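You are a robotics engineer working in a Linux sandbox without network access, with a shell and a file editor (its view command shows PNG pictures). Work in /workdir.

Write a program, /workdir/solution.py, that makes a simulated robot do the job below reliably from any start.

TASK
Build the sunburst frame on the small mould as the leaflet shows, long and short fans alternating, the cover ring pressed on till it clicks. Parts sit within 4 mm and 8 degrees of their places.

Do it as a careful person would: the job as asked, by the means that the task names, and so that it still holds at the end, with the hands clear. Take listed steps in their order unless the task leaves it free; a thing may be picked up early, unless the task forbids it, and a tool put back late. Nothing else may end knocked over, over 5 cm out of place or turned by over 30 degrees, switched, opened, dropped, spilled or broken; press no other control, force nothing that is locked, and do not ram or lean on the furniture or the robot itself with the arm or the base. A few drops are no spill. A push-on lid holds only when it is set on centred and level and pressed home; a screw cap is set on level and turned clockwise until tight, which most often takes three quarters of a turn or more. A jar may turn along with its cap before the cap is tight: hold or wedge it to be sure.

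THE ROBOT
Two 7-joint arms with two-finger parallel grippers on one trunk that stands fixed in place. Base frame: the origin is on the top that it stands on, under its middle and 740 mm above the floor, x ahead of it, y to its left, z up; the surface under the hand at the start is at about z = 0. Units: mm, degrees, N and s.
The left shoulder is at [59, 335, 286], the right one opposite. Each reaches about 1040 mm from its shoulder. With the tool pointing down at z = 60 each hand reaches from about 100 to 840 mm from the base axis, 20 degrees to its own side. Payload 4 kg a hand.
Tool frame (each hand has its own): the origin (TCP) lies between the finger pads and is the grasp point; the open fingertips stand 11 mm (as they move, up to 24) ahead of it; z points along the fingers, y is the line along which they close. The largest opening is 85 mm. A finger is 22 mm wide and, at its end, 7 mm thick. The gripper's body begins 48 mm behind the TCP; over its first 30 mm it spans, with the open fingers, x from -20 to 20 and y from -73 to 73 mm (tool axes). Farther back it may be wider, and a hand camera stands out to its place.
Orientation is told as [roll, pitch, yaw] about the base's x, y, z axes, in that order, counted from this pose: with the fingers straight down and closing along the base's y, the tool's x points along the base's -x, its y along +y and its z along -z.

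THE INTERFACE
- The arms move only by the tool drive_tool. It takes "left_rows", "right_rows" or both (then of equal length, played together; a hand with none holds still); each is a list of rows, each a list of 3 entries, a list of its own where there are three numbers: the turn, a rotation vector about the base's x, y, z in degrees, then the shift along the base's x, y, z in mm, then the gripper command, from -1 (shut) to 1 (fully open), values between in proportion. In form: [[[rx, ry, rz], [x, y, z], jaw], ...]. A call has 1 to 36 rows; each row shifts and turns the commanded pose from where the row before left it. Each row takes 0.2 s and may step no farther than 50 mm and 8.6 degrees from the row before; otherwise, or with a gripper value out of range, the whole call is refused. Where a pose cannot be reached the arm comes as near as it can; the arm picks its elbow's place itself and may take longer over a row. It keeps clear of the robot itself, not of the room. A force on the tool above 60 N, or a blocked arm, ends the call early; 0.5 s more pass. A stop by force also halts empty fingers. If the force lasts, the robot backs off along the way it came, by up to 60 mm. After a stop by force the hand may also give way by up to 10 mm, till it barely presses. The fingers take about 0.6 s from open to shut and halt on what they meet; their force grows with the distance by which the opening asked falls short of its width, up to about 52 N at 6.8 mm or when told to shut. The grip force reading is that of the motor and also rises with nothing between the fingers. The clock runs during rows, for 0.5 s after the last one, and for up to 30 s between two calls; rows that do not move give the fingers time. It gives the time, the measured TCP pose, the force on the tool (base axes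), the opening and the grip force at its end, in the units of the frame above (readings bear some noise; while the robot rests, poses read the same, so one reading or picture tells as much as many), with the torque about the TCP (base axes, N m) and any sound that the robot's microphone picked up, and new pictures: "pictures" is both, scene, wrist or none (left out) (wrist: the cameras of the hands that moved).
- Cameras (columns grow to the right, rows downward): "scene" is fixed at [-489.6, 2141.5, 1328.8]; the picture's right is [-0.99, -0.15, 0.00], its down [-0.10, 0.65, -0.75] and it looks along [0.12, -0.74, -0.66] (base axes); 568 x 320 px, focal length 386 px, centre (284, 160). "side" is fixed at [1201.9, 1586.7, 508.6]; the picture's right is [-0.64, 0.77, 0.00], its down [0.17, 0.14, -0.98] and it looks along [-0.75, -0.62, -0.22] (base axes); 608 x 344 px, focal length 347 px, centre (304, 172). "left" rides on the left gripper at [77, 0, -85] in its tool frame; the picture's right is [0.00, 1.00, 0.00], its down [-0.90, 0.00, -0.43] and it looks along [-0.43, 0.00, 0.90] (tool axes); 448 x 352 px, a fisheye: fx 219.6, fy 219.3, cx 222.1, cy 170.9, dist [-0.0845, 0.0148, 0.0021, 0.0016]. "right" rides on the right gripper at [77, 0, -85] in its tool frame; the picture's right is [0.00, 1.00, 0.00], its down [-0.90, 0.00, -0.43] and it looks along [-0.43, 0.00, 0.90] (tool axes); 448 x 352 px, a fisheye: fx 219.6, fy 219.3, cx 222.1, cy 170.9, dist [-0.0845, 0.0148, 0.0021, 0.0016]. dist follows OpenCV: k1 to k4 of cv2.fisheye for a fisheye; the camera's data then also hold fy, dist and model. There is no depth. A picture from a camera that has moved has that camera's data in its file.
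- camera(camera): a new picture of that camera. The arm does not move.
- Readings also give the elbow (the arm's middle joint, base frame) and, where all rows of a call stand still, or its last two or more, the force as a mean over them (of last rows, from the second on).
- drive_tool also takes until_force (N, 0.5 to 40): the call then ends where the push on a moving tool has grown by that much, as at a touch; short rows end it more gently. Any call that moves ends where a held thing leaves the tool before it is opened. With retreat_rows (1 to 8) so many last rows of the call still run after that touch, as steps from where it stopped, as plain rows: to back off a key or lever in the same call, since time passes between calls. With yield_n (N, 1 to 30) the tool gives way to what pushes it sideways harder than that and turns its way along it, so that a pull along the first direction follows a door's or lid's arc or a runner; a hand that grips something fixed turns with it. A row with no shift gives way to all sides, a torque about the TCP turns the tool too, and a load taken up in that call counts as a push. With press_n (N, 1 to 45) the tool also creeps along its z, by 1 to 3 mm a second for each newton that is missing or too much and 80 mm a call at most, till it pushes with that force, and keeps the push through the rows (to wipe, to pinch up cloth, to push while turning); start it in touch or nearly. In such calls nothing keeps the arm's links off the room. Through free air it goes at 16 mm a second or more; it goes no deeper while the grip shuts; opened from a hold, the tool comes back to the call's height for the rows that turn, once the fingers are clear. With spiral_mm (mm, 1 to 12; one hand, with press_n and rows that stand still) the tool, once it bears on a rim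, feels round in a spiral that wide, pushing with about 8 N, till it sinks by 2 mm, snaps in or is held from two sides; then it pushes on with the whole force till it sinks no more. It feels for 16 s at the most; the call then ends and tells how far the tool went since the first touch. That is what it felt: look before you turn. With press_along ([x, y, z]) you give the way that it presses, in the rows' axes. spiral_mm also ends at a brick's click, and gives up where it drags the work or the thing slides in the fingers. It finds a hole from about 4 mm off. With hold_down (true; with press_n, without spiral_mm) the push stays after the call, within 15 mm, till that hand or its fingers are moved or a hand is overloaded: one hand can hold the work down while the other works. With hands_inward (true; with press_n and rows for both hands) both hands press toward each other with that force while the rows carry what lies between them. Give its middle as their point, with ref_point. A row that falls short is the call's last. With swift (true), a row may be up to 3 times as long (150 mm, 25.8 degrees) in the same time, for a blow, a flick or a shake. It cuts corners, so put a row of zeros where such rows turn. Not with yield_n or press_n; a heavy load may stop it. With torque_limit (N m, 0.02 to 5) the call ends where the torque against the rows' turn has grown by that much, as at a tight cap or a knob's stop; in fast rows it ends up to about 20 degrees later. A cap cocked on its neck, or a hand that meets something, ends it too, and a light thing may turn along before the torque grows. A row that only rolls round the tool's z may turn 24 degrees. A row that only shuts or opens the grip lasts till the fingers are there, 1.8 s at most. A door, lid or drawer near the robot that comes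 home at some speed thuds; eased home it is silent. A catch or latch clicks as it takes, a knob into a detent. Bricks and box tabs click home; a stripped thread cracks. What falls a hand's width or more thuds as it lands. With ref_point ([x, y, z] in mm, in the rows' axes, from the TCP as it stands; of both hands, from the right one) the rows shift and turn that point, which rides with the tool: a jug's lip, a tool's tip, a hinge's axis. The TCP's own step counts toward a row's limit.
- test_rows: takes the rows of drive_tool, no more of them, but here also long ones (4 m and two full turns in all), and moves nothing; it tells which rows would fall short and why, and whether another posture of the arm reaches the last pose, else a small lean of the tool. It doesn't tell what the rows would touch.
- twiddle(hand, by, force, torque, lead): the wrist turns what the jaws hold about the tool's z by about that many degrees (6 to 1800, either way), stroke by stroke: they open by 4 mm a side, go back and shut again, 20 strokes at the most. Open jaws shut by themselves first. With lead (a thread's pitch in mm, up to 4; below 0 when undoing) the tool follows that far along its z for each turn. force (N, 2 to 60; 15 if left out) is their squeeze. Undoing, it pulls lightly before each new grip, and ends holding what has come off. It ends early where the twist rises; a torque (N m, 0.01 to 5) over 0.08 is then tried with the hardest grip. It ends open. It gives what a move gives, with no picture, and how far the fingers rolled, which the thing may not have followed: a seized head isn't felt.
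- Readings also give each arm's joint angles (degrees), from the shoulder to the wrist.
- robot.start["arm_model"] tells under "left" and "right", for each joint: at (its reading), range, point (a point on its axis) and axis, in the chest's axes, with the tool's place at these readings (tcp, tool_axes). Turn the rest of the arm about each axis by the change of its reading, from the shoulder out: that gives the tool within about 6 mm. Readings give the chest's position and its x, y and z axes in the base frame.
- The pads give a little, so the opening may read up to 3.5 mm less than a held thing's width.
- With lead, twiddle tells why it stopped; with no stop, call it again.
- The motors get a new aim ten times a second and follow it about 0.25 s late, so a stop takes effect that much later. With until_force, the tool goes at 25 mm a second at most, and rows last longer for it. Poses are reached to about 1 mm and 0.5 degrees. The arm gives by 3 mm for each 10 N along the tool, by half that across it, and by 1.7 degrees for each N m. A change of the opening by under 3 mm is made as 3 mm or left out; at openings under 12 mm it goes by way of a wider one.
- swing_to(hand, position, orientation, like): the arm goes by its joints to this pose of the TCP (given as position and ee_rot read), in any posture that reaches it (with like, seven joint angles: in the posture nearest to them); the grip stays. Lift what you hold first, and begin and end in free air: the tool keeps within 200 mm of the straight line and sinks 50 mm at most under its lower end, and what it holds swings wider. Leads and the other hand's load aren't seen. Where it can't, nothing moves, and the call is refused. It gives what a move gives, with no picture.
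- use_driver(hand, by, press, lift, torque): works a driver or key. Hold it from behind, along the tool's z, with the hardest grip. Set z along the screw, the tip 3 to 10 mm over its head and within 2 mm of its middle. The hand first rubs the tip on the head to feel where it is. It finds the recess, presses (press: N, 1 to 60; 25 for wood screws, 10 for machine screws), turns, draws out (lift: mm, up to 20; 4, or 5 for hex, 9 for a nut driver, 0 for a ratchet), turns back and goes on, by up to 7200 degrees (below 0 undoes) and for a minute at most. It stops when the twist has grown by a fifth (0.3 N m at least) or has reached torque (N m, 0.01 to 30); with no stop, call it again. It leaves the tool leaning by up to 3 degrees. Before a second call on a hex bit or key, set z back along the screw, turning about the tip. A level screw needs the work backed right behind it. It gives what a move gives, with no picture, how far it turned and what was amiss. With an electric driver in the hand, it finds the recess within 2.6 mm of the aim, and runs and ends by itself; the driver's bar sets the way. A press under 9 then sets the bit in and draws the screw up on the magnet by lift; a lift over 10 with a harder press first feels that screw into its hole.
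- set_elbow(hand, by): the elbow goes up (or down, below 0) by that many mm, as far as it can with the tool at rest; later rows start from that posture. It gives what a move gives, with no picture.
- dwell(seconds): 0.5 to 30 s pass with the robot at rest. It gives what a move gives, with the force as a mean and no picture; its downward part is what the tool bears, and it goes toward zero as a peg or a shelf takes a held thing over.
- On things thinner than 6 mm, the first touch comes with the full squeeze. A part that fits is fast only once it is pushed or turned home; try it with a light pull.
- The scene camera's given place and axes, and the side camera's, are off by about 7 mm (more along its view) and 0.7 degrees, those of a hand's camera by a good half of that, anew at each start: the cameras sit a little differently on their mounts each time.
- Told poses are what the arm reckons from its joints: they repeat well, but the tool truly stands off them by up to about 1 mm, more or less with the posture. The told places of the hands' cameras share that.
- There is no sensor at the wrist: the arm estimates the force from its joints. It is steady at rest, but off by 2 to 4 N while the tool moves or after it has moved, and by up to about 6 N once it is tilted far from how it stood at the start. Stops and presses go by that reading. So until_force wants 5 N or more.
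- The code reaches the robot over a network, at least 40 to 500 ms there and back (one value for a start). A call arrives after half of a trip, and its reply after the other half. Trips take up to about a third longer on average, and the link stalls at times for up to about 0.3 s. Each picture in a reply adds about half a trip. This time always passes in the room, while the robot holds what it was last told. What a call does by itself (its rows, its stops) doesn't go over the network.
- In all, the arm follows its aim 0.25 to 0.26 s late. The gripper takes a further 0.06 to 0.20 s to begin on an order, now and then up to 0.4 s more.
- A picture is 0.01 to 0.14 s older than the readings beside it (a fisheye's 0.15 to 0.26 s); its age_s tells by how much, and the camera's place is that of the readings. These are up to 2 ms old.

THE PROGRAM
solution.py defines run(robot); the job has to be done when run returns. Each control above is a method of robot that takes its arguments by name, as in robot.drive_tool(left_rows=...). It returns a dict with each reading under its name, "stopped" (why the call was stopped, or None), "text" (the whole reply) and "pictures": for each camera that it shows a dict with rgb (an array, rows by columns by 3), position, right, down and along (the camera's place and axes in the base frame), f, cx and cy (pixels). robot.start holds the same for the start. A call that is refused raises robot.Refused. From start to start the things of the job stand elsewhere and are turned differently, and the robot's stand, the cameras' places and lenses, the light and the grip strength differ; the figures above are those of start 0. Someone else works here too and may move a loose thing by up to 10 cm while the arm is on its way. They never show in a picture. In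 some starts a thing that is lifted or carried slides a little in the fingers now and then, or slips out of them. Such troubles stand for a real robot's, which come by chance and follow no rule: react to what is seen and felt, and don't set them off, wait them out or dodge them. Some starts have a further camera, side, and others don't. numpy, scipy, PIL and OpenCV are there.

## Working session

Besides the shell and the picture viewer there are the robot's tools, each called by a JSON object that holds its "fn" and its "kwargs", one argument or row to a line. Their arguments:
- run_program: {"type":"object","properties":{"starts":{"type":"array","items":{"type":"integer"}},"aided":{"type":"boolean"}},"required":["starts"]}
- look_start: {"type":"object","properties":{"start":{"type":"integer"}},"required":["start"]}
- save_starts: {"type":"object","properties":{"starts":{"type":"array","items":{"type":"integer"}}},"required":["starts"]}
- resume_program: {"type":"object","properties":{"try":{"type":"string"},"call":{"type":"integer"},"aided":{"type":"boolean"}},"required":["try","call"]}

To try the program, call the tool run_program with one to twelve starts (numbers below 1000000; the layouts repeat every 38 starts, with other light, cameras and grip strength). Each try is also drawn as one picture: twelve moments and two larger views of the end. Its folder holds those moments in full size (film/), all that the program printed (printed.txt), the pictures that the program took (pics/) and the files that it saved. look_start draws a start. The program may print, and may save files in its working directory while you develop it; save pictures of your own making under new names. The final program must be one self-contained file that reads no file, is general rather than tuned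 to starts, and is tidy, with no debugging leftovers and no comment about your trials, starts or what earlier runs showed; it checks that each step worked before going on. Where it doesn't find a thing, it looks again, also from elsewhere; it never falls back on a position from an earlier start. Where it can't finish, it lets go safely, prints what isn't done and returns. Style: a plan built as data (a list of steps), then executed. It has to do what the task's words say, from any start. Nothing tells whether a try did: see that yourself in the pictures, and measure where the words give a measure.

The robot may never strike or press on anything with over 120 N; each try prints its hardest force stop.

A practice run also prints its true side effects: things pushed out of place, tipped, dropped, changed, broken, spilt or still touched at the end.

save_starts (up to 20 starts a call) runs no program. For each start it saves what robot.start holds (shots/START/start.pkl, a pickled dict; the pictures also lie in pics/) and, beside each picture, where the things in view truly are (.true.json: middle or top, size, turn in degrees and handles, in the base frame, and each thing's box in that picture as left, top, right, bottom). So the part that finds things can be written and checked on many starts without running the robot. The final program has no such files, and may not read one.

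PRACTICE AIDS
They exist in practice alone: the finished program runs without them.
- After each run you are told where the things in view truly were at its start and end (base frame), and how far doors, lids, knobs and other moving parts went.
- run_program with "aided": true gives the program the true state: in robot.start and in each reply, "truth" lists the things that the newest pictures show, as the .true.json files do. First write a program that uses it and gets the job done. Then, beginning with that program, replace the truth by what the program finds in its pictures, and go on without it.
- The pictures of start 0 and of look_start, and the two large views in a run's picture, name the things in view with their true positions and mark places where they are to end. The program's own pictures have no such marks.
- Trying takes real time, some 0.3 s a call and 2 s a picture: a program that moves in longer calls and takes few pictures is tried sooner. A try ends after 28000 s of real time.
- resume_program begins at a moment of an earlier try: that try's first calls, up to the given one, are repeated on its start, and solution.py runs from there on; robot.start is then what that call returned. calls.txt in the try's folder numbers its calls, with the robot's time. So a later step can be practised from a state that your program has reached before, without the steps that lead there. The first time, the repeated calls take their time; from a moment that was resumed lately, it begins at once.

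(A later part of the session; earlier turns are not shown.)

```bash
cd /workdir && cat src/c_vision.py src/d_arm.py
```

```text
# ---------------------------------------------------------------- seeing

EDGE_STEP = 0.07        # the least relative step in colour that counts as an edge
DARK = 8.0              # steps count for less where the picture is about this dark
FIELD = 1.02            # the usable half angle of a hand camera, in radians


def fingertip(opening):
    """How far the fingertips stand ahead of the TCP."""
    return np.interp(opening, [0, 25, 45, 65, 85], [23.3, 23.0, 20.9, 17.0, 10.1])


class View:
    """A hand camera's picture, with the hand's state and the camera's mounting error."""

    def __init__(self, picture, tool, opening, mount):
        axes = np.stack([picture[key] for key in ("right", "down", "along")], axis=1)
        self.told = pose(picture["position"])
        self.told[:3, :3] = Rotation.from_matrix(axes).as_matrix()
        self.camera = self.told @ mount
        self.tool, self.opening = tool, opening
        self.focal = np.array([picture["f"], picture.get("fy", picture["f"])])
        self.centre = np.array([picture["cx"], picture["cy"]])
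        self.lens = np.r_[1.0, picture["dist"]][::-1]
        self.colours = cv2.GaussianBlur(np.asarray(picture["rgb"], np.float32) + 2, (0, 0), 0.7)

    def project(self, points, camera=None):
        local = carry(inv(self.camera if camera is None else camera), points)
        across = norm(local[..., :2], axis=-1) + 1e-9
        angle = np.minimum(np.arctan2(across, local[..., 2]), 1.4)
        scale = angle * np.polyval(self.lens, angle ** 2) / across
        return self.centre + self.focal * local[..., :2] * scale[..., None]

    def shows(self, points):
        """Which points lie inside the picture and are not behind the gripper."""
        pixels = self.project(points)
        size = np.array(self.colours.shape[1::-1])
        seen = ((pixels > 4) & (pixels < size - 5)).all(-1)
        seen &= unit(points - self.camera[:3, 3]) @ self.camera[:3, 2] > np.cos(FIELD)
        local = carry(inv(self.tool), points)
        eye = (inv(self.tool) @ self.camera)[:3, 3]
        for x in (14, 0, -12):
            part = (eye[0] - x) / np.maximum(eye[0] - local[..., 0], 1e-6)
            out = abs(eye[1] + part * (local[..., 1] - eye[1])) - self.opening / 2
            back = fingertip(self.opening) - eye[2] - part * (local[..., 2] - eye[2])
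            pad = (back > -2) & (out > -1) & (out < 10)
            links = (back > 26) & (out > -1 - self.opening / 6) & (out < 12 + 2 * (back - 26))
            seen &= ~((part < 1) & (pad | links | (back > 76)))
        return seen

    def silhouette(self, outline, frame):
        """Where the outline's edges lie on the part as seen from here, and which ones show."""
        sight = unit(outline.point - carry(inv(frame), self.camera[:3, 3]))
        side = unit(np.cross(outline.tangent, sight))
        side *= np.sign((side * outline.outward).sum(1))[:, None]
        wall = np.where((sight * outline.outward).sum(1) < -0.03, outline.wall, 0.0)
        points = outline.point + side * outline.radius[:, None] - np.outer(np.nan_to_num(wall), Z)
        return points, side, ~np.isnan(wall) & self.shows(carry(frame, points))

    def edges(self, outline, frame, reach):
        """Looks up to `reach` pixels across each edge of the outline for that edge."""
        points, side, seen = self.silhouette(outline, frame)
        index, points, side = np.flatnonzero(seen), points[seen], side[seen]
        pixels = self.project(carry(frame, points))
        along = self.project(carry(frame, points + outline.tangent[seen])) - pixels
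        normal = unit(along)[:, ::-1] * [-1, 1]
        scale = ((self.project(carry(frame, points + side)) - pixels) * normal).sum(1)
        normal *= np.sign(scale)[:, None]
        offsets = np.arange(-reach - 2, reach + 2.1, 0.5)
        grid = (pixels[:, None, None] + offsets[:, None, None] * normal[:, None, None]
                + np.linspace(-1, 1, 5)[:, None] * along[:, None, None])
        values = np.stack([map_coordinates(self.colours[..., i], [grid[..., 1], grid[..., 0]], order=1,
                                           mode="nearest").mean(2) for i in range(3)], 1)
        usual = values.mean(2, keepdims=True)
        profile = outline.tint[seen] @ (values / usual) / (1 + DARK / usual.mean(1, keepdims=True))
        step = sum(np.roll(profile, i, 2) - np.roll(profile, -i, 2) for i in (1, 2, 3))[..., 3:-3] / 3
        before, here, after, offsets = step[..., :-2], step[..., 1:-1], step[..., 2:], offsets[4:-4]
        peaks = np.where((here >= before) & (here > after) & (here > EDGE_STEP), here, 0.0)
        exact = offsets + np.clip(0.25 * (before - after) / np.minimum(before - 2 * here + after, -1e-6), -0.25, 0.25)
        weights = np.sqrt(np.minimum(peaks, 0.3)) * np.exp(-(offsets / reach) ** 2)
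        best = (np.arange(len(index)),
                *np.divmod(np.argmax(weights.reshape(-1, 2 * len(offsets)), 1), len(offsets)))
        miss, found = exact[best], peaks[best] > 0
        close = found & (abs(miss) < np.maximum(1.2, abs(scale)))
        return Edges(self, points[found], (pixels + miss[:, None] * normal)[found], normal[found], index, index[close])


@dataclass
class Edges:
    """Points of a part, matched with the edges found for them in one view."""
    view: View
    points: np.ndarray
    pixels: np.ndarray
    normal: np.ndarray
    expected: np.ndarray    # the pieces of the outline that should show
    borne_out: np.ndarray   # those that do, at their places

    def errors(self, frame, camera=None):
        return ((self.view.project(carry(frame, self.points), camera) - self.pixels) * self.normal).sum(1)


def support(outline, frame, view):
    """How well the view bears out the outline's edges and its colour, from 0 to 1."""
    edges = view.edges(outline, frame, 2.0)
    if len(edges.expected) < 0.2 * len(outline.point):
        return 0.0
    expected, hits = outline.group[edges.expected], outline.group[edges.borne_out]
    shares = [((hits == group).sum() + 1) / ((expected == group).sum() + 2) for group in set(expected)]
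    result = np.prod(shares) ** (1 / len(shares))
    core = carry(frame, outline.core)
    columns, rows = np.rint(view.project(core[view.shows(core)])).astype(int).T
    if len(rows):
        redness = np.median(view.colours[rows, columns, 0] / view.colours[rows, columns, 1])
        result *= np.clip((redness - 1.13 if outline.red else 1.5 - redness) / 0.2, 0, 1)
    return result


def shows_winding(frame, view):
    """Whether the view shows the ribs of a fan's wound stem, next to the butt."""
    points = [[(x, y, STEM - 0.3) for y in (-2, 0, 2)] for x in np.arange(2, 20, 0.65)]
    columns, rows = view.project(carry(frame, points)).T
    light = np.log(map_coordinates(view.colours.sum(2), [rows, columns], order=1).mean(0))
    return np.median(abs(light[2:-2] - (light[:-4] + light[4:]) / 2)) > 0.045


def nudged(frame, change, pivot=(0, 0, 0)):
    """The pose, shifted and turned about a point of its own by six small numbers."""
    return frame @ pose(np.add(change[:3], pivot), change[3:]) @ pose(np.negative(pivot))


def fit(outline, frame, views, slack, reaches):
    """Fits a part's pose to the views; `slack` is how far it may shift and turn on each own axis."""
    slack = np.asarray(slack, float)
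    change = np.zeros(6)
    for reach in reaches:
        matches = [view.edges(outline, nudged(frame, change * slack, outline.middle), reach) for view in views]

        def errors(trial):
            moved = nudged(frame, trial * slack, outline.middle)
            return np.concatenate([match.errors(moved) for match in matches])

        for _ in range(3):
            error = errors(change)
            slope = np.stack([errors(change + 1e-3 * axis) - error for axis in np.eye(6)], 1) / 1e-3
            weighted = slope.T / (1 + (3 * error / reach) ** 2)
            change -= np.linalg.solve(weighted @ slope + np.eye(6), weighted @ error + change)
    return nudged(frame, change * slack, outline.middle)


def slopes(view, tint, points):
    """How clearly, and toward which side, the tint rises at each point of a level grid."""
    flat = cv2.remap(view.colours, view.project(points).astype(np.float32), None, cv2.INTER_LINEAR)
    flat = cv2.GaussianBlur(flat, (0, 0), 0.8)
    rises = np.stack(np.gradient(flat, axis=(0, 1)), -2) / (cv2.blur(flat, (7, 7)) + 2)[:, :, None]
    tinted = [rises @ weights for weights in np.reshape(tint, (2, 3))]
    return sum(rise / (0.04 + norm(rise, axis=-1, keepdims=True)) for rise in tinted) * view.shows(points)[..., None]


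def spot(outline, views, around, half, heights, tilts, most):
    """The poses within `half` of a place at which the views together look most like the outline."""
    cell = np.clip((views[0].camera[2, 3] - np.mean(heights)) / 170, 1.2, 2.0)
    offsets = outline.point + outline.outward * outline.radius[:, None] - outline.middle
    tints = [tuple(tint.flat) for tint in outline.tint]
    rim, size = int(norm(offsets, axis=1).max() / cell) + 2, 2 * int(half / cell)
    xs, ys = (around[i] + cell * (np.arange(size + 2 * rim) - rim - size / 2) for i in (0, 1))

    @lru_cache(maxsize=None)
    def layer(tint, z):
        """For 16 directions, how clearly each cell at this height shows an edge that faces that way."""
        grid = np.stack(np.broadcast_arrays(xs[:, None], ys[None, :], z), -1)
        slope = np.mean([slopes(view, tint, grid) for view in views], 0)
        return [(-50 * slope @ heading(22.5 * k)[:2]).astype(np.int16) for k in range(16)]

    frames = [at_height(attitude, z) for attitude in outline.attitudes(tilts) for z in heights]
    best, which = np.zeros((size, size), np.int16), np.zeros((size, size), int)
    for number, frame in enumerate(frames):
        points = carry(frame, offsets)
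        if points[:, 2].min() < 0 or points[:, 2].max() > 120:
            continue
        cells = (np.rint(points[:, :2] / cell).astype(int) + rim).tolist()
        ways = (np.rint(bearing(frame[:3, :3] @ outline.outward.T) / 22.5).astype(int) % 16).tolist()
        score = np.zeros_like(best)
        for tint, z, way, (i, j) in zip(tints, (points[:, 2] // 5 * 5 + 2.5).tolist(), ways, cells):
            score += layer(tint, z)[way][i:i + size, j:j + size]
        which[score > best] = number
        best = np.maximum(best, score)
    peaks = np.argwhere((best == maximum_filter(best, int(24 / cell))) & (best > 14 * len(offsets)))
    return [shifted(frames[which[i, j]], (xs[i + rim], ys[j + rim], 0)) @ pose(-outline.middle)
            for i, j in sorted(peaks, key=lambda peak: -best[tuple(peak)])[:most]]


def calibrate(outline, frame, views):
    """Finds a camera's mounting error, and the place of a level thing of known height, together."""
    slack = np.array([4, 4, 4, 0.5, 0.5, 0.5])
    change = np.zeros(8)

    def unpack(trial):
        return pose(trial[:3], trial[3:6]), shifted(frame, (trial[6], trial[7], 0))

    for reach in (10, 6, 3, 2, 1.5):
        matches = [view.edges(outline, unpack(change)[1], reach) for view in views]

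        def errors(trial):
            mount, moved = unpack(trial)
            return np.concatenate([match.errors(moved, match.view.told @ mount) for match in matches]
                                  + [trial[:6] / slack])

        change = least_squares(errors, change, loss="cauchy", f_scale=reach / 3, max_nfev=15).x
        for view in views:
            view.camera = view.told @ unpack(change)[0]
    return unpack(change)


# ---------------------------------------------------------------- the arms

WRIST = 309.5               # from the TCP back to the centre of the wrist
REACH = (265.0, 708.0)      # the least and the most between shoulder and wrist
UPPER_ARM = 421.0
FOLD = 350.0                # a wrist nearer than this to the top of the upright upper arm flips the shoulder
KEEP_OFF = 230.0            # the least between the TCP and the axis of the other arm's foot
LOW, HIGH = 130.0, 310.0    # heights of the TCP that clear the work, and all else on the table
AT_EASE = [-30, 15, 0, 95, 0, 74, 30]   # joint angles with room to move every way


class Setback(Exception):
    """Something went otherwise than planned, and the step has to be tried again."""


class Unfinished(Exception):
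    """A step cannot be done."""


def hand(at, yaw, lean=0.0):
    """A tool pose with the fingers down and the camera behind them, looking along `yaw`."""
    return level(at, yaw) @ pose(turn=lean * Y) @ DOWN


def facing(tool):
    return yaw_of(tool @ DOWN)


class Arm:
    """One arm with its gripper and its camera."""

    def __init__(self, robot, side):
        self.robot, self.side = robot, side
        self.shoulder, self.neighbour = (
            np.add(robot.start["chest position"], robot.start["arm_model"][name]["point"][1])
            for name in (side, "right" if side == "left" else "left"))
        self.mount, self.calibrated, self.sounds = np.eye(4), False, []
        self.read(robot.start)
        self.aim, self.jaws, self.parked = self.tool, 85.0, False

    def read(self, reply):
        turn = Rotation.from_euler("xyz", reply[self.side + "_ee_rot"], degrees=True)
        self.tool = pose(reply[self.side + "_position"], turn.as_rotvec(degrees=True)) @ DOWN
        self.opening = reply[self.side + "_opening"]
        last_joint = reply[self.side + "_joint angles"][6]
        roughly = 180 + (last_joint if self.side == "right" else -last_joint)
        self.wound = roughly + wrap(self.winding(self.tool) - roughly)

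    def outward(self, tool):
        return bearing(tool[:3, 3] - self.shoulder)

    def winding(self, tool):
        """How far the wrist is wound at a pose; it cannot turn on past 0 or 360."""
        return (facing(tool) - self.outward(tool)) % 360

    def nearest(self, tool):
        """The pose, shifted level by as little as it takes to bring it within reach."""
        away = (tool[:3, 3] - self.neighbour)[:2]
        tool = shifted(tool, max(0.0, KEEP_OFF - norm(away)) * heading(bearing(away)))
        wrist = carry(tool, -WRIST * Z) - self.shoulder
        least, most = np.square(REACH) - wrist[2] ** 2
        limits = np.sqrt([max(least, FOLD ** 2 - (wrist[2] - UPPER_ARM) ** 2, 0), most])
        out = norm(wrist[:2])
        return shifted(tool, (np.clip(out, *limits) - out) * heading(bearing(wrist)))

    def reaches(self, tool):
        return apart(tool, self.nearest(tool)) < 0.01

    def rows(self, goals, step):
        rows, start, wound = [], self.aim, self.wound
        for goal in goals:
            turn = wrap(facing(goal) - facing(start))
            wound += turn - wrap(self.outward(goal) - self.outward(start))
            if abs(wound - 180) > (180 if abs(turn) > 20 else 195):
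                turn, wound = turn + wound % 360 - wound, wound % 360
            shift = goal[:3, 3] - start[:3, 3]
            tilt = turn_of(inv(start) @ pose(turn=-turn * Z) @ goal)
            count = int(max(norm(shift) / step, (abs(turn) + norm(tilt)) / 8.4)) + 1
            way = [pose(turn=part * turn * Z) @ start @ pose(turn=part * tilt)
                   for part in np.linspace(0, 1, count + 1)]
            rows += [self.row(turn_of(b @ inv(a)), shift / count) for a, b in zip(way, way[1:])]
            start = goal
        return rows

    def row(self, turn=(0, 0, 0), shift=(0, 0, 0)):
        return [list(map(float, turn)), list(map(float, shift)), float(self.jaws / 42.5 - 1)]

    def play(self, rows, **options):
        """Sends the rows. Returns why they were stopped, if they were."""
        self.parked = False
        for first in range(0, len(rows), 36):
            reply = self.robot.drive_tool(**{self.side + "_rows": rows[first:first + 36]},
                                          pictures="none", **options)
            self.read(reply)
            self.sounds += [reply["heard"]] if "heard" in reply else []
            if reply["stopped"]:
                self.aim = self.tool
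                return reply["stopped"]
        return None

    def is_at(self, goal):
        error = inv(goal) @ self.tool
        return norm(error[:3, 3]) < 4 and norm(turn_of(error)) < 2.5

    def move(self, *goals, step=40.0):
        """Goes through the poses in free air, and tells whether the last one was reached."""
        stopped = self.play(self.rows(goals, step) + [self.row()])
        if stopped:
            raise Setback(stopped)
        arrived, error = self.is_at(goals[-1]), inv(goals[-1]) @ self.tool
        self.aim = goals[-1] @ pose(0.35 * error[:3, 3], 0.35 * turn_of(error)) if arrived else self.tool
        return arrived

    def travel(self, goal, height=LOW, step=40.0):
        """Goes up, across at no less than `height`, and down."""
        top = max(height, self.aim[2, 3], goal[2, 3])
        return self.move(*(self.nearest(at_height(end, top)) for end in (self.aim, goal)), goal, step=step)

    def feel(self, goal, step, force):
        """Goes slowly toward the pose, till something is met."""
        if not self.play(self.rows([goal], step), until_force=force):
            self.aim = goal if self.is_at(goal) else self.tool

    def grip(self, opening):
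        self.jaws = opening
        self.play([self.row()] * 2)

    def look(self):
        picture = self.robot.camera(camera=self.side)["pictures"][self.side]
        return View(picture, self.tool, self.opening, self.mount)

    def look_at(self, aimed, distance, ahead, aside=0.0):
        """A view from that far back along a tool pose which has its TCP on the thing to be seen."""
        goal = self.nearest(aimed @ pose((-ahead, aside, -distance)))
        if not self.travel(goal):
            self.park()
            self.travel(goal)
        return self.look()

    def park(self):
        """Takes the hand up and out of the way, and the arm into an easy posture."""
        if self.parked:
            return
        goal = hand((self.shoulder[0] + 330, self.shoulder[1] + np.sign(self.shoulder[1]) * 220, HIGH + 50), 180)
        self.move(self.nearest(at_height(self.aim, goal[2, 3])))
        try:
            self.read(self.robot.swing_to(hand=self.side, position=goal[:3, 3].tolist(), orientation=[0, 0, 180],
                                          like=AT_EASE))
            self.aim = self.tool
        except self.robot.Refused:
            self.move(goal)
        self.parked = self.is_at(goal)
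```

```bash
cd /workdir && cat -n src/e_builder.py | sed -n 1,330p
```

```text
     1	# ---------------------------------------------------------------- the parts and how to hold them
     2	
     3	ALLOWED_SHIFT, ALLOWED_TURN = 4.0, 8.0
     4	SLOT = 22.5                     # from one slot of the ring to the next
     5	CLEARANCE = 162.0               # from the mould's axis to just beyond the tips of the long fans
     6	ANY_HEIGHT = range(1, 92, 7)    # how a part may lie after a mishap
     7	ANY_TILT = (10, 20, 30)
     8	
     9	
    10	@dataclass(eq=False)
    11	class Kind:
    12	    name: str
    13	    outline: Outline
    14	    rests: tuple                # the heights at which it lies as laid out
    15	    seat: tuple = ()            # its place: distance from the mould's axis, and height
    16	    grips: tuple = ()           # tool poses in the part's frame
    17	    openings: tuple = ()        # to come around it, when shut on it, and to let it go
    18	    distance: float = 115.0     # from how far it is looked at
    19	    early: float = 3.5          # how far above its seat it may touch down, since it sags or slides in the fingers
    20	    in_hand: Outline = None     # its outlines in the fingers and under the cover ring, where those differ
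    21	    covered: Outline = None
    22	
    23	    @property
    24	    def is_fan(self):
    25	        return self.outline.period == 360
    26	
    27	
    28	def wall_grips(radius, height):
    29	    return tuple(hand(radius * heading(a) + height * Z, a + side)
    30	                 for a in np.arange(16) * SLOT for side in (-90, 90))
    31	
    32	
    33	def fan_kind(name, balance, *shape):
    34	    grips = tuple(hand((x, 0, 11 * abs(np.sin(np.radians(lean))) - 6.5), 0, lean) @ pose(-fingertip(12) * Z)
    35	                  for x in (balance, balance - 5.5, balance - 11) for lean in (0, -8, 8, -16, 16, -24, 24))
    36	    return Kind(name, fan_outline(*shape), (22, 9), (45.3, 68), grips, (24, 11.9, 19), early=8.0,
    37	                in_hand=fan_outline(*shape, held=True), covered=fan_outline(*shape, hidden=26))
    38	
    39	
    40	MOULD = Kind("mould", mould_outline(), (57,))
    41	HOOP = Kind("hoop", hoop_outline(), (9,), (0, 54), wall_grips(110.5, 25.5), (40, 12.5, 24), 190, 6.5)
    42	RING = Kind("slotted ring", ring_outline(), (9,), (0, 57), wall_grips(48.5, 30.5), (48, 28.3, 40), 135)
    43	COVER = Kind("cover ring", cover_outline(), (9,), (0, 70.5), wall_grips(47.5, 34.2), (54, 36.7, 48), 135)
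    44	LONG = fan_kind("long fan", 42.5, 111.2, 17, CREAM, STRAW)
    45	SHORT = fan_kind("short fan", 37.5, 91, 14.8, RED, RED)
    46	KINDS = (MOULD, HOOP, RING, COVER, LONG, SHORT)
    47	
    48	# Points of the table over which the hands search, and how the hand stands to a point (ahead, aside)
    49	# for the three views of a search. Then the views that calibrate a camera (turn, distance, ahead, aside).
    50	STATIONS = [(x, y, 0) for x in (560, 380, 700) for y in (0, 280, -280, 540, -540)]
    51	TRIANGLE = [(-25, -50), (-25, 50), (50, 0)]
    52	CALIBRATION = [(-135, 55, 50, 0), (-70, 170, 20, 50), (0, 55, 40, 30),
    53	               (0, 110, 0, -50), (70, 190, 50, -30), (135, 55, 50, 0)]
    54	
    55	
    56	def middle(kind, frame):
    57	    return carry(frame, kind.outline.middle)
    58	
    59	
    60	def levelled(outline, frame):
    61	    return level(carry(frame, outline.middle), yaw_of(frame)) @ pose(-outline.middle)
    62	
    63	
    64	def is_askew(kind, frame):
    65	    """Whether this is a fan that does not lie level on the rack."""
    66	    return kind.is_fan and (abs(middle(kind, frame)[2] - kind.rests[0]) > 4 or tilt_of(frame) > 4)
    67	
    68	
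    69	def as_gripped(kind, frame):
    70	    """A fan's round stem is gripped from above, however it is rolled."""
    71	    pitch = -np.degrees(np.arcsin(frame[2, 0]))
    72	    return level(frame[:3, 3], yaw_of(frame)) @ pose(turn=pitch * Y) if kind.is_fan else frame
    73	
    74	
    75	def same(kind, a, b, within):
    76	    """Whether two poses can be those of one part."""
    77	    turned = kind.is_fan and abs(wrap(yaw_of(a) - yaw_of(b))) > 20
    78	    return norm((middle(kind, a) - middle(kind, b))[:2]) < within and not turned
    79	
    80	
    81	def measure(outline, frame, views, slack):
    82	    """Fits a part's pose. A part that turns out nearly level is taken to be level."""
    83	    slack = np.array(slack) * [1, 1, 1, 1, 1, outline.period > 0]
    84	    found = fit(outline, frame, views, slack, (5, 3, 2, 1.5))
    85	    if 0.01 < tilt_of(found) < 4:
    86	        found = fit(outline, levelled(outline, found), views, slack * [1, 1, 1, 0, 0, 1], (2, 1.5))
    87	    return found
    88	
    89	
    90	@dataclass(eq=False)
    91	class Sighting:
    92	    frame: np.ndarray
    93	    worth: float
    94	
    95	
    96	def best_fit(outline, starts, view, slack):
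    97	    """Fits a part from several starting poses; the first one counts unless another is clearly better."""
    98	    fits = [Sighting(frame, support(outline, frame, view))
    99	            for frame in (measure(outline, start, [view], slack) for start in starts)]
   100	    return max(fits, key=lambda found: found.worth + 0.05 * (found is fits[0]))
   101	
   102	
   103	@dataclass(eq=False)
   104	class Attempt:
   105	    """One go at taking a part."""
   106	    kind: Kind
   107	    frame: np.ndarray
   108	    arm: Arm
   109	    grip: np.ndarray
   110	    rack: int = None    # a fan that lies askew is first laid on this free place, and then taken from there
   111	
   112	    @property
   113	    def tool(self):
   114	        """The hand's pose on the part, with the fingertips clear of the table."""
   115	        tool = as_gripped(self.kind, self.frame) @ self.grip
   116	        lowest = carry(tool, [(x, 0, fingertip(12)) for x in (-11, 11)])[:, 2].min()
   117	        return shifted(tool, max(0, 2 - lowest) * Z)
   118	
   119	
   120	# ---------------------------------------------------------------- the work
   121	
   122	class Builder:
   123	    def __init__(self, robot):
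   124	        self.arms = {side: Arm(robot, side) for side in ("left", "right")}
   125	        self.arm = self.arms["left"]
   126	        self.sightings = {kind: [] for kind in KINDS}
   127	        self.laid_out = {}      # where the first part of each kind was found
   128	        self.vacant = {kind: [] for kind in KINDS}      # the free places on the rack
   129	        self.centre = None      # the mould's pose; later the slotted ring's, with slot 0 along its x
   130	        self.placed = set()     # (kind, slot) of the parts seen in their places
   131	        self.attempts = []      # at the part that is being placed
   132	        self.doubted = set()    # the slots for which a fan was taken anew because of how it looked in the fingers
   133	        self.pressed = False
   134	
   135	    def use(self, arm):
   136	        for other in self.arms.values():
   137	            if other is not arm:
   138	                other.park()
   139	        self.arm = arm
   140	        return arm
   141	
   142	    def seat(self, kind, slot=0, frame=None):
   143	        """Where a part belongs. A round one keeps the turn that it has in `frame`."""
   144	        yaw = yaw_of(self.centre) + slot * SLOT if kind.is_fan or frame is None else yaw_of(frame)
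   145	        if kind is RING and RING in self.laid_out:
   146	            yaw += wrap(yaw_of(self.laid_out[RING]) - yaw, SLOT)
   147	        return at_height(level(self.centre[:3, 3] + kind.seat[0] * heading(yaw), yaw), kind.seat[1])
   148	
   149	    def tried(self, kind, frame):
   150	        """The earlier attempts at a part that lies so."""
   151	        return [old for old in self.attempts if old.kind is kind and same(kind, old.frame, frame, 8)]
   152	
   153	    # ------------------------------------------------------------ finding
   154	
   155	    def is_loose(self, kind, frame, view):
   156	        """False for a pose inside the mould, and for one that is only a seated fan seen in this view."""
   157	        if self.centre is None:
   158	            return True
   159	        eye, at = view.camera[:3, 3], middle(kind, frame)
   160	        if at[2] < 45 and norm((at - self.centre[:3, 3])[:2]) < 110:
   161	            return False
   162	        seats = [self.seat(kind, slot) for placed, slot in self.placed if placed is kind]
   163	        return not any(same(kind, shifted(frame, (eye - at) * (seat[2, 3] - at[2]) / (eye[2] - at[2])), seat, 10)
   164	                       for seat in seats)
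   165	
   166	    def detect(self, kind, views, around, half, heights, tilts=()):
   167	        """The loose parts of a kind around a point. Of several views, two have to show a part."""
   168	        lean = 6 if tilts else 0
   169	        frames = [measure(kind.outline, frame, views, (5, 5, 5, lean, lean, 3))
   170	                  for frame in spot(kind.outline, views, around, half, heights, tilts, 20 if kind.is_fan else 3)]
   171	        return [Sighting(frame, sorted(support(kind.outline, frame, view) for view in views)[-2:][0])
   172	                for frame in frames if self.is_loose(kind, frame, views[0])]
   173	
   174	    def remember(self, kind, sightings):
   175	        """Keeps the surest sighting of each part."""
   176	        kept = []
   177	        for sighting in sorted(sightings + self.sightings[kind], key=lambda s: -s.worth):
   178	            if not any(same(kind, sighting.frame, other.frame, 15) for other in kept):
   179	                kept.append(sighting)
   180	        self.sightings[kind] = kept
   181	
   182	    def views_of(self, point, height):
   183	        """Three views of the table around a point."""
   184	        point = np.multiply(point, (1, 1, 0))
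   185	        arm = self.use(min(self.arms.values(), key=lambda one: norm(point - one.shoulder) - 150 * (one is self.arm)))
   186	        arm.jaws = 85
   187	        return [arm.look_at(hand(point, 180), height, ahead, aside) for ahead, aside in TRIANGLE]
   188	
   189	    def survey(self, sought, station):
   190	        """Looks at the table from high above."""
   191	        views = self.views_of(station, HIGH)
   192	        for kind in KINDS:
   193	            if kind.is_fan or (kind, 0) not in self.placed:
   194	                heights = ANY_HEIGHT if kind is sought and kind in self.laid_out else kind.rests
   195	                self.remember(kind, [Sighting(s.frame, 0.6 * s.worth)
   196	                                     for s in self.detect(kind, views, station, 380, heights)
   197	                                     if s.worth > (0.4 if kind is SHORT else 0.6)])
   198	
   199	    def note_strays(self, kind, views, point):
   200	        """Looks for parts that lie anyhow. One that lies where none was known is the next to be taken."""
   201	        found = [s for s in self.detect(kind, views, point, 130, ANY_HEIGHT, ANY_TILT) if s.worth > 0.55]
   202	        for sighting in found:
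   203	            sighting.worth += not any(same(kind, sighting.frame, old.frame, 6) for old in self.sightings[kind])
   204	        self.remember(kind, found)
   205	
   206	    def comb(self, kind, slot, point):
   207	        """Looks closely for a part that has gone astray near a point. It may have fallen into its place."""
   208	        views = self.views_of(point, kind.distance + 85)
   209	        if not self.accept(kind, slot, views):
   210	            self.note_strays(kind, views, point)
   211	
   212	    def rank(self, kind, sighting):
   213	        """Parts on top come first, and a fan on the table waits till a place on the rack is free."""
   214	        z = sighting.frame[2, 3]
   215	        waits = kind.is_fan and z < 10 and not self.vacant[kind]
   216	        return sighting.worth + max(0, z - 26) / 100 - 0.6 * (waits + len(self.tried(kind, sighting.frame)))
   217	
   218	    def candidates(self, kind):
   219	        """Gives one sighting after another, and searches the table when they run out."""
   220	        stations = sorted(STATIONS, key=lambda point: norm((point - self.arm.tool[:3, 3])[:2]))
   221	        for station in [None] + (STATIONS if self.centre is None else stations):
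   222	            if station:
   223	                self.survey(kind, station)
   224	            for _ in range(12):
   225	                if self.sightings[kind]:
   226	                    best = max(self.sightings[kind], key=lambda sighting: self.rank(kind, sighting))
   227	                    self.sightings[kind].remove(best)
   228	                    yield best.frame
   229	        raise Unfinished(f"no {kind.name} was found")
   230	
   231	    def size_up(self, attempt):
   232	        """Looks at a part from above; at a fan that lies askew also from both sides. Gives the views too."""
   233	        kind, guess, arm = attempt.kind, attempt.frame, self.use(attempt.arm)
   234	        aimed = shifted(attempt.tool, middle(kind, guess) - attempt.tool[:3, 3])
   235	        views = [arm.look_at(aimed, kind.distance, 50)]
   236	        seen = self.detect(kind, views, middle(kind, guess), 130, kind.rests)
   237	        starts = [guess] + [s.frame for s in seen if same(kind, s.frame, guess, 15)]
   238	        part = best_fit(kind.outline, starts, views[0], (5, 5, 3, 2, 2, 3))
   239	        self.remember(kind, [s for s in seen if s.worth > 0.7])
   240	        if part.worth > 0.45 and is_askew(kind, part.frame):
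   241	            views += [arm.look_at(aimed, kind.distance, 50, aside) for aside in (-60, 60)]
   242	            seen = self.detect(kind, views, middle(kind, part.frame), 40, ANY_HEIGHT, ANY_TILT)
   243	            part = max((s for s in seen if same(kind, s.frame, part.frame, 20)), key=lambda s: s.worth, default=part)
   244	        return part, views
   245	
   246	    def find(self, kind, slot):
   247	        """Finds a loose part, and leaves the open fingers just above it."""
   248	        for guess in self.candidates(kind):
   249	            attempt = self.choose(kind, guess, slot)
   250	            if attempt is None:
   251	                continue
   252	            arm = attempt.arm
   253	            arm.jaws = kind.openings[0]
   254	            part, views = self.size_up(attempt)
   255	            attempt = self.choose(kind, part.frame, slot)
   256	            if part.worth < 0.55 or attempt is None:
   257	                continue
   258	            self.sightings[kind] = [s for s in self.sightings[kind] if not same(kind, s.frame, part.frame, 15)]
   259	            if attempt.arm is not arm:
   260	                self.remember(kind, [part])
   261	                continue
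   262	            cramped = is_askew(kind, part.frame) or len(self.tried(kind, part.frame)) % 2
   263	            arm.jaws = kind.openings[2 if cramped else 0]
   264	            self.attempts.append(attempt)
   265	            arm.travel(shifted(attempt.tool, 35 * Z), 0)
   266	            views.append(arm.look())
   267	            attempt.frame = measure(kind.outline, part.frame, views, (3, 3, 3, 3, 3, 3))
   268	            supports = [support(kind.outline, attempt.frame, view) for view in views]
   269	            if min(supports[-1], max(supports[:-1])) > 0.5:
   270	                self.laid_out.setdefault(kind, attempt.frame)
   271	                return attempt
   272	            self.comb(kind, slot, middle(kind, attempt.frame))
   273	            raise Setback(f"the {kind.name} was not where it had been seen")
   274	
   275	    def choose(self, kind, frame, slot):
   276	        """The arm and the grip that best serve both to take the part and to set it down."""
   277	        targets, costs = {None: self.seat(kind, slot, frame)}, {}
   278	        if is_askew(kind, frame):
   279	            targets.update(enumerate(self.vacant[kind]))
   280	        for arm, grip, rack in product(self.arms.values(), kind.grips, targets):
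   281	            attempt = Attempt(kind, frame, arm, grip, rack)
   282	            take, put = attempt.tool, targets[rack] @ grip
   283	            if not all(arm.reaches(tool) for tool in (take, shifted(take, 35 * Z), put, shifted(put, 30 * Z))):
   284	                continue
   285	            cost = (tilt_of(take) + tilt_of(put)) / 8 + (arm is not self.arm) + 10 * (rack is None)
   286	            for old in self.tried(kind, frame):
   287	                nearby = norm(carry(grip, 23 * Z) - carry(old.grip, 23 * Z)) < (4 if kind.is_fan else 45)
   288	                cost += 2 * nearby + 0.4 * (old.arm is arm)
   289	            if kind.is_fan:
   290	                cost += norm(carry(grip, 23 * Z) - carry(kind.grips[0], 23 * Z)) / 20
   291	                cost += sum(abs(norm(tool[:3, 3] - arm.shoulder) - 520) for tool in (take, put)) / 1000
   292	            else:
   293	                cost += sum(((arm.winding(tool) - 180) / 70) ** 2 - norm(tool[:2, 3]) / 150
   294	                            + norm(tool[:3, 3] - arm.shoulder) / 300 for tool in (take, put))
   295	                cost += max(0, 280 - apart(take, self.centre)) / 25
   296	            costs[attempt] = cost
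   297	        return min(costs, key=costs.get, default=None)
   298	
   299	    def track(self, view):
   300	        """Measures the slotted ring anew, or the mould until the ring is on it."""
   301	        outline = (RING if (RING, 0) in self.placed else MOULD).outline
   302	        found = measure(outline, self.centre, [view], (3, 3, 0, 0, 0, 2))
   303	        if support(outline, found, view) > 0.6:
   304	            self.centre = found
   305	
   306	    # ------------------------------------------------------------ handling
   307	
   308	    def holds(self, kind):
   309	        return self.arm.jaws == 0 and abs(self.arm.opening - kind.openings[1]) < 4
   310	
   311	    def reach_around(self, attempt):
   312	        """Lowers the open fingers around the part. Where a fan lies close to something, they feel along
   313	        its stem for room; failing that, they push it away from the edge of the mat for the next try."""
   314	        arm, kind = self.arm, attempt.kind
   315	        along, across, _, origin = as_gripped(kind, attempt.frame)[:3].T
   316	        for shift in (0,) if attempt.rack is None else (0, -9, -18, -26):
   317	            goal = shifted(attempt.tool, shift * along)
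   318	            arm.move(*([shifted(arm.aim, 20 * Z)] if shift else []), shifted(goal, 33 * Z))
   319	            arm.feel(goal, 4, 8)
   320	            if arm.is_at(goal):
   321	                return
   322	        if kind.is_fan and middle(kind, attempt.frame)[2] < 12:
   323	            away = across * np.sign(across @ (origin - self.centre[:3, 3]))
   324	            arm.feel(shifted(arm.tool, 22 * away), 4, 10)
   325	        raise Setback(f"the fingers did not get around the {kind.name}")
   326	
   327	    def take(self, attempt):
   328	        """Grips the part, and lifts it clear and level. Returns its pose in the tool's frame."""
   329	        arm, kind, frame = self.arm, attempt.kind, as_gripped(attempt.kind, attempt.frame)
   330	        self.reach_around(attempt)
```

```bash
cd /workdir && cat -n src/e_builder.py | sed -n 330,700p
```

```text
   330	        self.reach_around(attempt)
   331	        arm.grip(0)
   332	        if not self.holds(kind):
   333	            raise Setback(f"the fingers missed the {kind.name}")
   334	        racked = kind.is_fan and not is_askew(kind, frame)
   335	        held = inv(arm.tool) @ (at_height(frame, kind.rests[0]) if racked else frame)
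   336	        arm.move(shifted(arm.aim, 12 * Z), step=6)
   337	        offsets = carry(frame, kind.outline.point) - self.centre[:3, 3]
   338	        overhung = CLEARANCE - norm(offsets[:, :2], axis=1).min()
   339	        if overhung > 0 and middle(kind, frame)[2] < 45:
   340	            arm.move(shifted(arm.aim, overhung * heading(bearing(offsets.mean(0)))), step=10)
   341	        if tilt_of(frame) > 1:
   342	            arm.move(at_height(levelled(kind.outline, arm.aim @ held) @ inv(held), LOW + 10), step=15)
   343	        return held
   344	
   345	    def in_hand(self, kind, slot, held, view):
   346	        """Looks how the part lies in the fingers, where it may have slid. A round part is measured anew.
   347	        The fingers hide too much of a fan for that: one that has clearly moved has to be taken again."""
   348	        expected = view.tool @ held
   349	        if not kind.is_fan:
   350	            part = best_fit(kind.outline, [expected, shifted(expected, -6 * Z)], view, (2, 2, 2, 1, 1, 2))
   351	            return inv(view.tool) @ part.frame if part.worth > 0.55 else held
   352	        part = best_fit(kind.in_hand, [expected], view, (3, 0.1, 0.5, 0, 1, 0.1))
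   353	        if part.worth < 0.55 and not shows_winding(expected, view) and slot not in self.doubted:
   354	            self.doubted.add(slot)
   355	            raise Setback(f"the {kind.name} has slid in the fingers")
   356	        return held
   357	
   358	    def put(self, kind, slot, held):
   359	        """Carries the part to its place, sets it down and lets it go. Round parts go down till they
   360	        touch; a fan stops just short of that, since pressing on it would drag the slotted ring round."""
   361	        arm = self.arm
   362	        goal = self.seat(kind, slot, arm.tool @ held) @ inv(held)
   363	        arm.travel(shifted(goal, 30 * Z), step=30)
   364	        for _ in range(2):
   365	            view = arm.look()
   366	            if kind.is_fan:
   367	                self.track(view)
   368	            held = self.in_hand(kind, slot, held, view)
   369	            goal = self.seat(kind, slot, arm.tool @ held) @ inv(held)
   370	            if not arm.move(shifted(goal, 28 * Z)) or not self.holds(kind):
   371	                break
   372	            arm.feel(shifted(goal, (0.8 if kind.is_fan else -4) * Z), 2.5, 6)
   373	            if apart(arm.tool, goal) < 3 and arm.tool[2, 3] < goal[2, 3] + kind.early:
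   374	                return self.let_go(kind)
   375	            arm.move(shifted(goal, 30 * Z), step=15)
   376	        raise Setback(f"the {kind.name} did not go into its place")
   377	
   378	    def let_go(self, kind):
   379	        self.arm.grip(kind.openings[2])
   380	        self.arm.move(shifted(self.arm.aim, 20 * Z), step=10)
   381	
   382	    def lay_down(self, kind, tool):
   383	        """Sets the held part down, by touch, with the hand at about this pose. It may hang low."""
   384	        try:
   385	            self.arm.travel(shifted(tool, 110 * Z), LOW + 85, step=30)
   386	            self.arm.feel(shifted(tool, -4 * Z), 3.5, 6)
   387	        finally:
   388	            self.let_go(kind)
   389	
   390	    def lay_on_rack(self, kind, rack, held):
   391	        place = self.vacant[kind].pop(rack)
   392	        self.lay_down(kind, place @ inv(held))
   393	        self.remember(kind, [Sighting(place, 3.0)])
   394	
   395	    def recover(self, attempt, slot):
   396	        """After a mishap: puts back what is still held and looks for the part, ready for the next try."""
   397	        kind, still_held = attempt.kind, self.holds(attempt.kind)
   398	        with suppress(Setback):
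   399	            if still_held:
   400	                self.lay_down(kind, attempt.tool)
   401	            else:
   402	                self.let_go(kind)
   403	        self.comb(kind, slot, middle(kind, self.arm.tool @ inv(attempt.grip)))
   404	        if still_held and kind.is_fan:
   405	            self.audit()
   406	
   407	    # ------------------------------------------------------------ checking
   408	
   409	    def sits(self, kind, slot, views):
   410	        """Whether the views show a part of this kind in its place. While that can still be mended,
   411	        the part has to be well inside what is allowed."""
   412	        seat, finished = self.seat(kind, slot), (COVER, 0) in self.placed
   413	        outline = kind.covered if finished and kind.is_fan else kind.outline
   414	        slack = ((1 if finished else 3, 1, 1.5, 1, 1, 1.5) if kind.is_fan else (3, 3, 2, 2, 2, 3))
   415	        found = measure(outline, seat, views, slack)
   416	        off = middle(kind, found) - middle(kind, seat)
   417	        seen = max(support(outline, found, view) for view in views)
   418	        share = 1.0 if finished else 0.75
   419	        return (seen > 0.5 and norm(off[:2]) < share * ALLOWED_SHIFT and abs(off[2]) < 3.5
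   420	                and norm(turn_of(inv(seat) @ found)) < share * ALLOWED_TURN)
   421	
   422	    def accept(self, kind, slot, views):
   423	        """Counts a part as placed if the views show it so."""
   424	        if self.sits(kind, slot, views):
   425	            self.placed.add((kind, slot))
   426	            self.attempts.clear()
   427	            if kind is RING:
   428	                self.centre = self.seat(RING)
   429	                self.track(views[-1])
   430	        return (kind, slot) in self.placed
   431	
   432	    def check(self, kind, slot):
   433	        """Looks at a part that has been set down; if in doubt, also from other sides."""
   434	        arm, views = self.arm, []
   435	        arm.move(shifted(arm.aim, 25 * Z))
   436	        arm.jaws = 60
   437	        for yaw in facing(arm.aim) + np.array([0, 50, -50]):
   438	            views.append(arm.look_at(hand(self.centre[:3, 3], yaw), kind.distance - 10, 85 if kind.is_fan else 50))
   439	            self.track(views[-1])
   440	            if self.accept(kind, slot, views):
   441	                return True
   442	        return False
   443	
   444	    def inspect(self):
   445	        """Looks at the work from four sides. Returns the views, and the parts that are out of place."""
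   446	        arm, views = self.arm, []
   447	        arm.jaws = 85
   448	        for yaw in arm.outward(self.centre) + np.array([45, 135, 225, 315]):
   449	            views.append(arm.look_at(hand(self.centre[:3, 3], yaw), 125, 85))
   450	            self.track(views[-1])
   451	        return views, {(kind, slot) for kind, slot in self.placed
   452	                       if kind not in (MOULD, RING) and not self.sits(kind, slot, views)}
   453	
   454	    # ------------------------------------------------------------ the steps; each does nothing once it is done
   455	
   456	    def calibrate(self, side):
   457	        """Finds the mould, and from views of it how this hand's camera sits on its mount."""
   458	        arm = self.arms[side]
   459	        guesses = self.candidates(MOULD) if self.centre is None else iter([self.centre] * 2)
   460	        while not arm.calibrated:
   461	            self.use(arm).park()
   462	            guess = next(guesses, None)
   463	            if guess is None:
   464	                raise Unfinished("the mould could not be measured")
   465	            self.use(arm)
   466	            views = [arm.look_at(hand(guess[:3, 3], arm.outward(guess) + 180 + turn), distance, ahead, aside)
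   467	                     for turn, distance, ahead, aside in CALIBRATION]
   468	            mount, frame = calibrate(MOULD.outline, at_height(guess, MOULD.rests[0]), views)
   469	            if np.median([support(MOULD.outline, frame, view) for view in views]) > 0.5:
   470	                arm.mount, arm.calibrated, self.centre = mount, True, frame
   471	                self.placed.add((MOULD, 0))
   472	
   473	    def number_slots(self):
   474	        """Takes for slot 0 the one that points the way the long fans are laid out."""
   475	        if LONG in self.laid_out:
   476	            return
   477	        if not self.sightings[LONG]:
   478	            self.remember(LONG, [Sighting(next(self.candidates(LONG)), 0.5)])
   479	        usual = min(self.sightings[LONG], key=lambda one: sum(
   480	            other.worth * abs(wrap(yaw_of(one.frame) - yaw_of(other.frame), 180)) for other in self.sightings[LONG]))
   481	        turn = wrap(yaw_of(usual.frame) - yaw_of(self.centre))
   482	        self.centre = self.centre @ pose(turn=(turn - wrap(turn, SLOT)) * Z)
   483	
   484	    def install(self, kind, slot=0):
   485	        """Brings one part to its place."""
   486	        while (kind, slot) not in self.placed:
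   487	            attempt = self.find(kind, slot)
   488	            try:
   489	                held = self.take(attempt)
   490	                if attempt.rack is not None:
   491	                    self.lay_on_rack(kind, attempt.rack, held)
   492	                    continue
   493	                self.put(kind, slot, held)
   494	            except Setback:
   495	                self.recover(attempt, slot)
   496	                raise
   497	            if kind.is_fan and not is_askew(kind, attempt.frame):
   498	                self.vacant[kind].append(attempt.frame)
   499	            if not self.check(kind, slot):
   500	                self.comb(kind, slot, middle(kind, self.seat(kind, slot)))
   501	                raise Setback(f"the {kind.name} does not sit in its place")
   502	
   503	    def uncover(self):
   504	        """If the cover ring has come to lie loose on the fans, puts it back on the mat."""
   505	        if COVER in self.laid_out and any(s.frame[2, 3] > 25 for s in self.sightings[COVER]):
   506	            attempt = self.find(COVER, 0)
   507	            home = level(self.laid_out[COVER][:3, 3], yaw_of(attempt.frame))
   508	            try:
   509	                self.take(attempt)
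   510	            finally:
   511	                self.lay_down(COVER, home @ attempt.grip)
   512	                self.sightings[COVER] = [Sighting(home, 1.0)]
   513	
   514	    def audit(self):
   515	        """Before the cover goes on: fans that have shifted are marked to be set again."""
   516	        if (COVER, 0) in self.placed:
   517	            return
   518	        views, wrong = self.inspect()
   519	        wrong = {(kind, slot) for kind, slot in wrong if kind.is_fan}
   520	        self.placed -= wrong
   521	        for kind in {kind for kind, _ in wrong}:
   522	            self.note_strays(kind, views, self.centre[:3, 3])
   523	        if wrong:
   524	            raise Setback("fans have shifted")
   525	
   526	    def press(self):
   527	        """Presses the cover ring down with both open fingers, harder and harder, until it clicks."""
   528	        arm = self.arm
   529	        if self.pressed:
   530	            return
   531	        arm.jaws = 85
   532	        top = hand(self.seat(COVER)[:3, 3] + (19 + fingertip(85)) * Z, facing(arm.aim))
   533	        arm.travel(shifted(top, 12 * Z))
   534	        arm.sounds.clear()
   535	        arm.feel(shifted(top, -5 * Z), 2, 6)
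   536	        pushes = [([arm.row()] * 10, {"press_n": force}) for force in (15, 25, 35, 45)]
   537	        for rows, options in pushes + [([arm.row(shift=-Z)] * 18, {})]:
   538	            arm.play(rows, **options)
   539	            self.pressed = any(word in sound for sound in arm.sounds for word in ("snap", "click"))
   540	            if self.pressed:
   541	                break
   542	        arm.aim = arm.tool
   543	        arm.play(arm.rows([shifted(top, 40 * Z)], 10))
   544	        arm.aim = arm.tool
   545	        if not self.pressed:
   546	            arm.travel(shifted(top, 60 * Z) @ pose(turn=90 * Z))
   547	            raise Setback("the cover ring did not click")
   548	
   549	    def confirm(self):
   550	        wrong = self.inspect()[1]
   551	        if wrong:
   552	            raise Unfinished("out of place: " + ", ".join(sorted(f"{kind.name} {slot}" for kind, slot in wrong)))
   553	
   554	
   555	# ---------------------------------------------------------------- the plan
   556	
   557	RETRIES = 6
   558	PLAN = [
   559	    ("measure the mould with the left hand", Builder.calibrate, "left"),
   560	    ("measure the mould with the right hand", Builder.calibrate, "right"),
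   561	    ("lay the hoop on the mould", Builder.install, HOOP),
   562	    ("set the slotted ring over the boss", Builder.install, RING),
   563	    ("number the slots", Builder.number_slots),
   564	    *[(f"lay a long fan in slot {slot}", Builder.install, LONG, slot) for slot in range(0, 16, 2)],
   565	    *[(f"lay a short fan in slot {slot}", Builder.install, SHORT, slot) for slot in range(1, 16, 2)],
   566	    ("keep the fans uncovered", Builder.uncover),
   567	    ("check the fans", Builder.audit),
   568	    ("set the cover ring on", Builder.install, COVER),
   569	    ("press the cover ring till it clicks", Builder.press),
   570	    ("check the frame", Builder.confirm),
   571	]
   572	
   573	
   574	def run(robot):
   575	    """Works through the plan. After a setback it takes up the first step that is not done."""
   576	    builder, setbacks, number = Builder(robot), Counter(), 0
   577	    try:
   578	        while number < len(PLAN):
   579	            _, action, *arguments = PLAN[number]
   580	            try:
   581	                action(builder, *arguments)
   582	                number += 1
   583	            except Setback as setback:
   584	                setbacks[number] += 1
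   585	                if setbacks[number] > RETRIES:
   586	                    raise Unfinished(setback) from setback
   587	                number = 0
   588	        print("The sunburst frame is built.")
   589	    except Unfinished as reason:
   590	        print(f"Stopped: {reason}. Not done:", "; ".join(step[0] for step in PLAN[number:]))
   591	    for arm in builder.arms.values():
   592	        with suppress(Setback):
   593	            arm.park()
```

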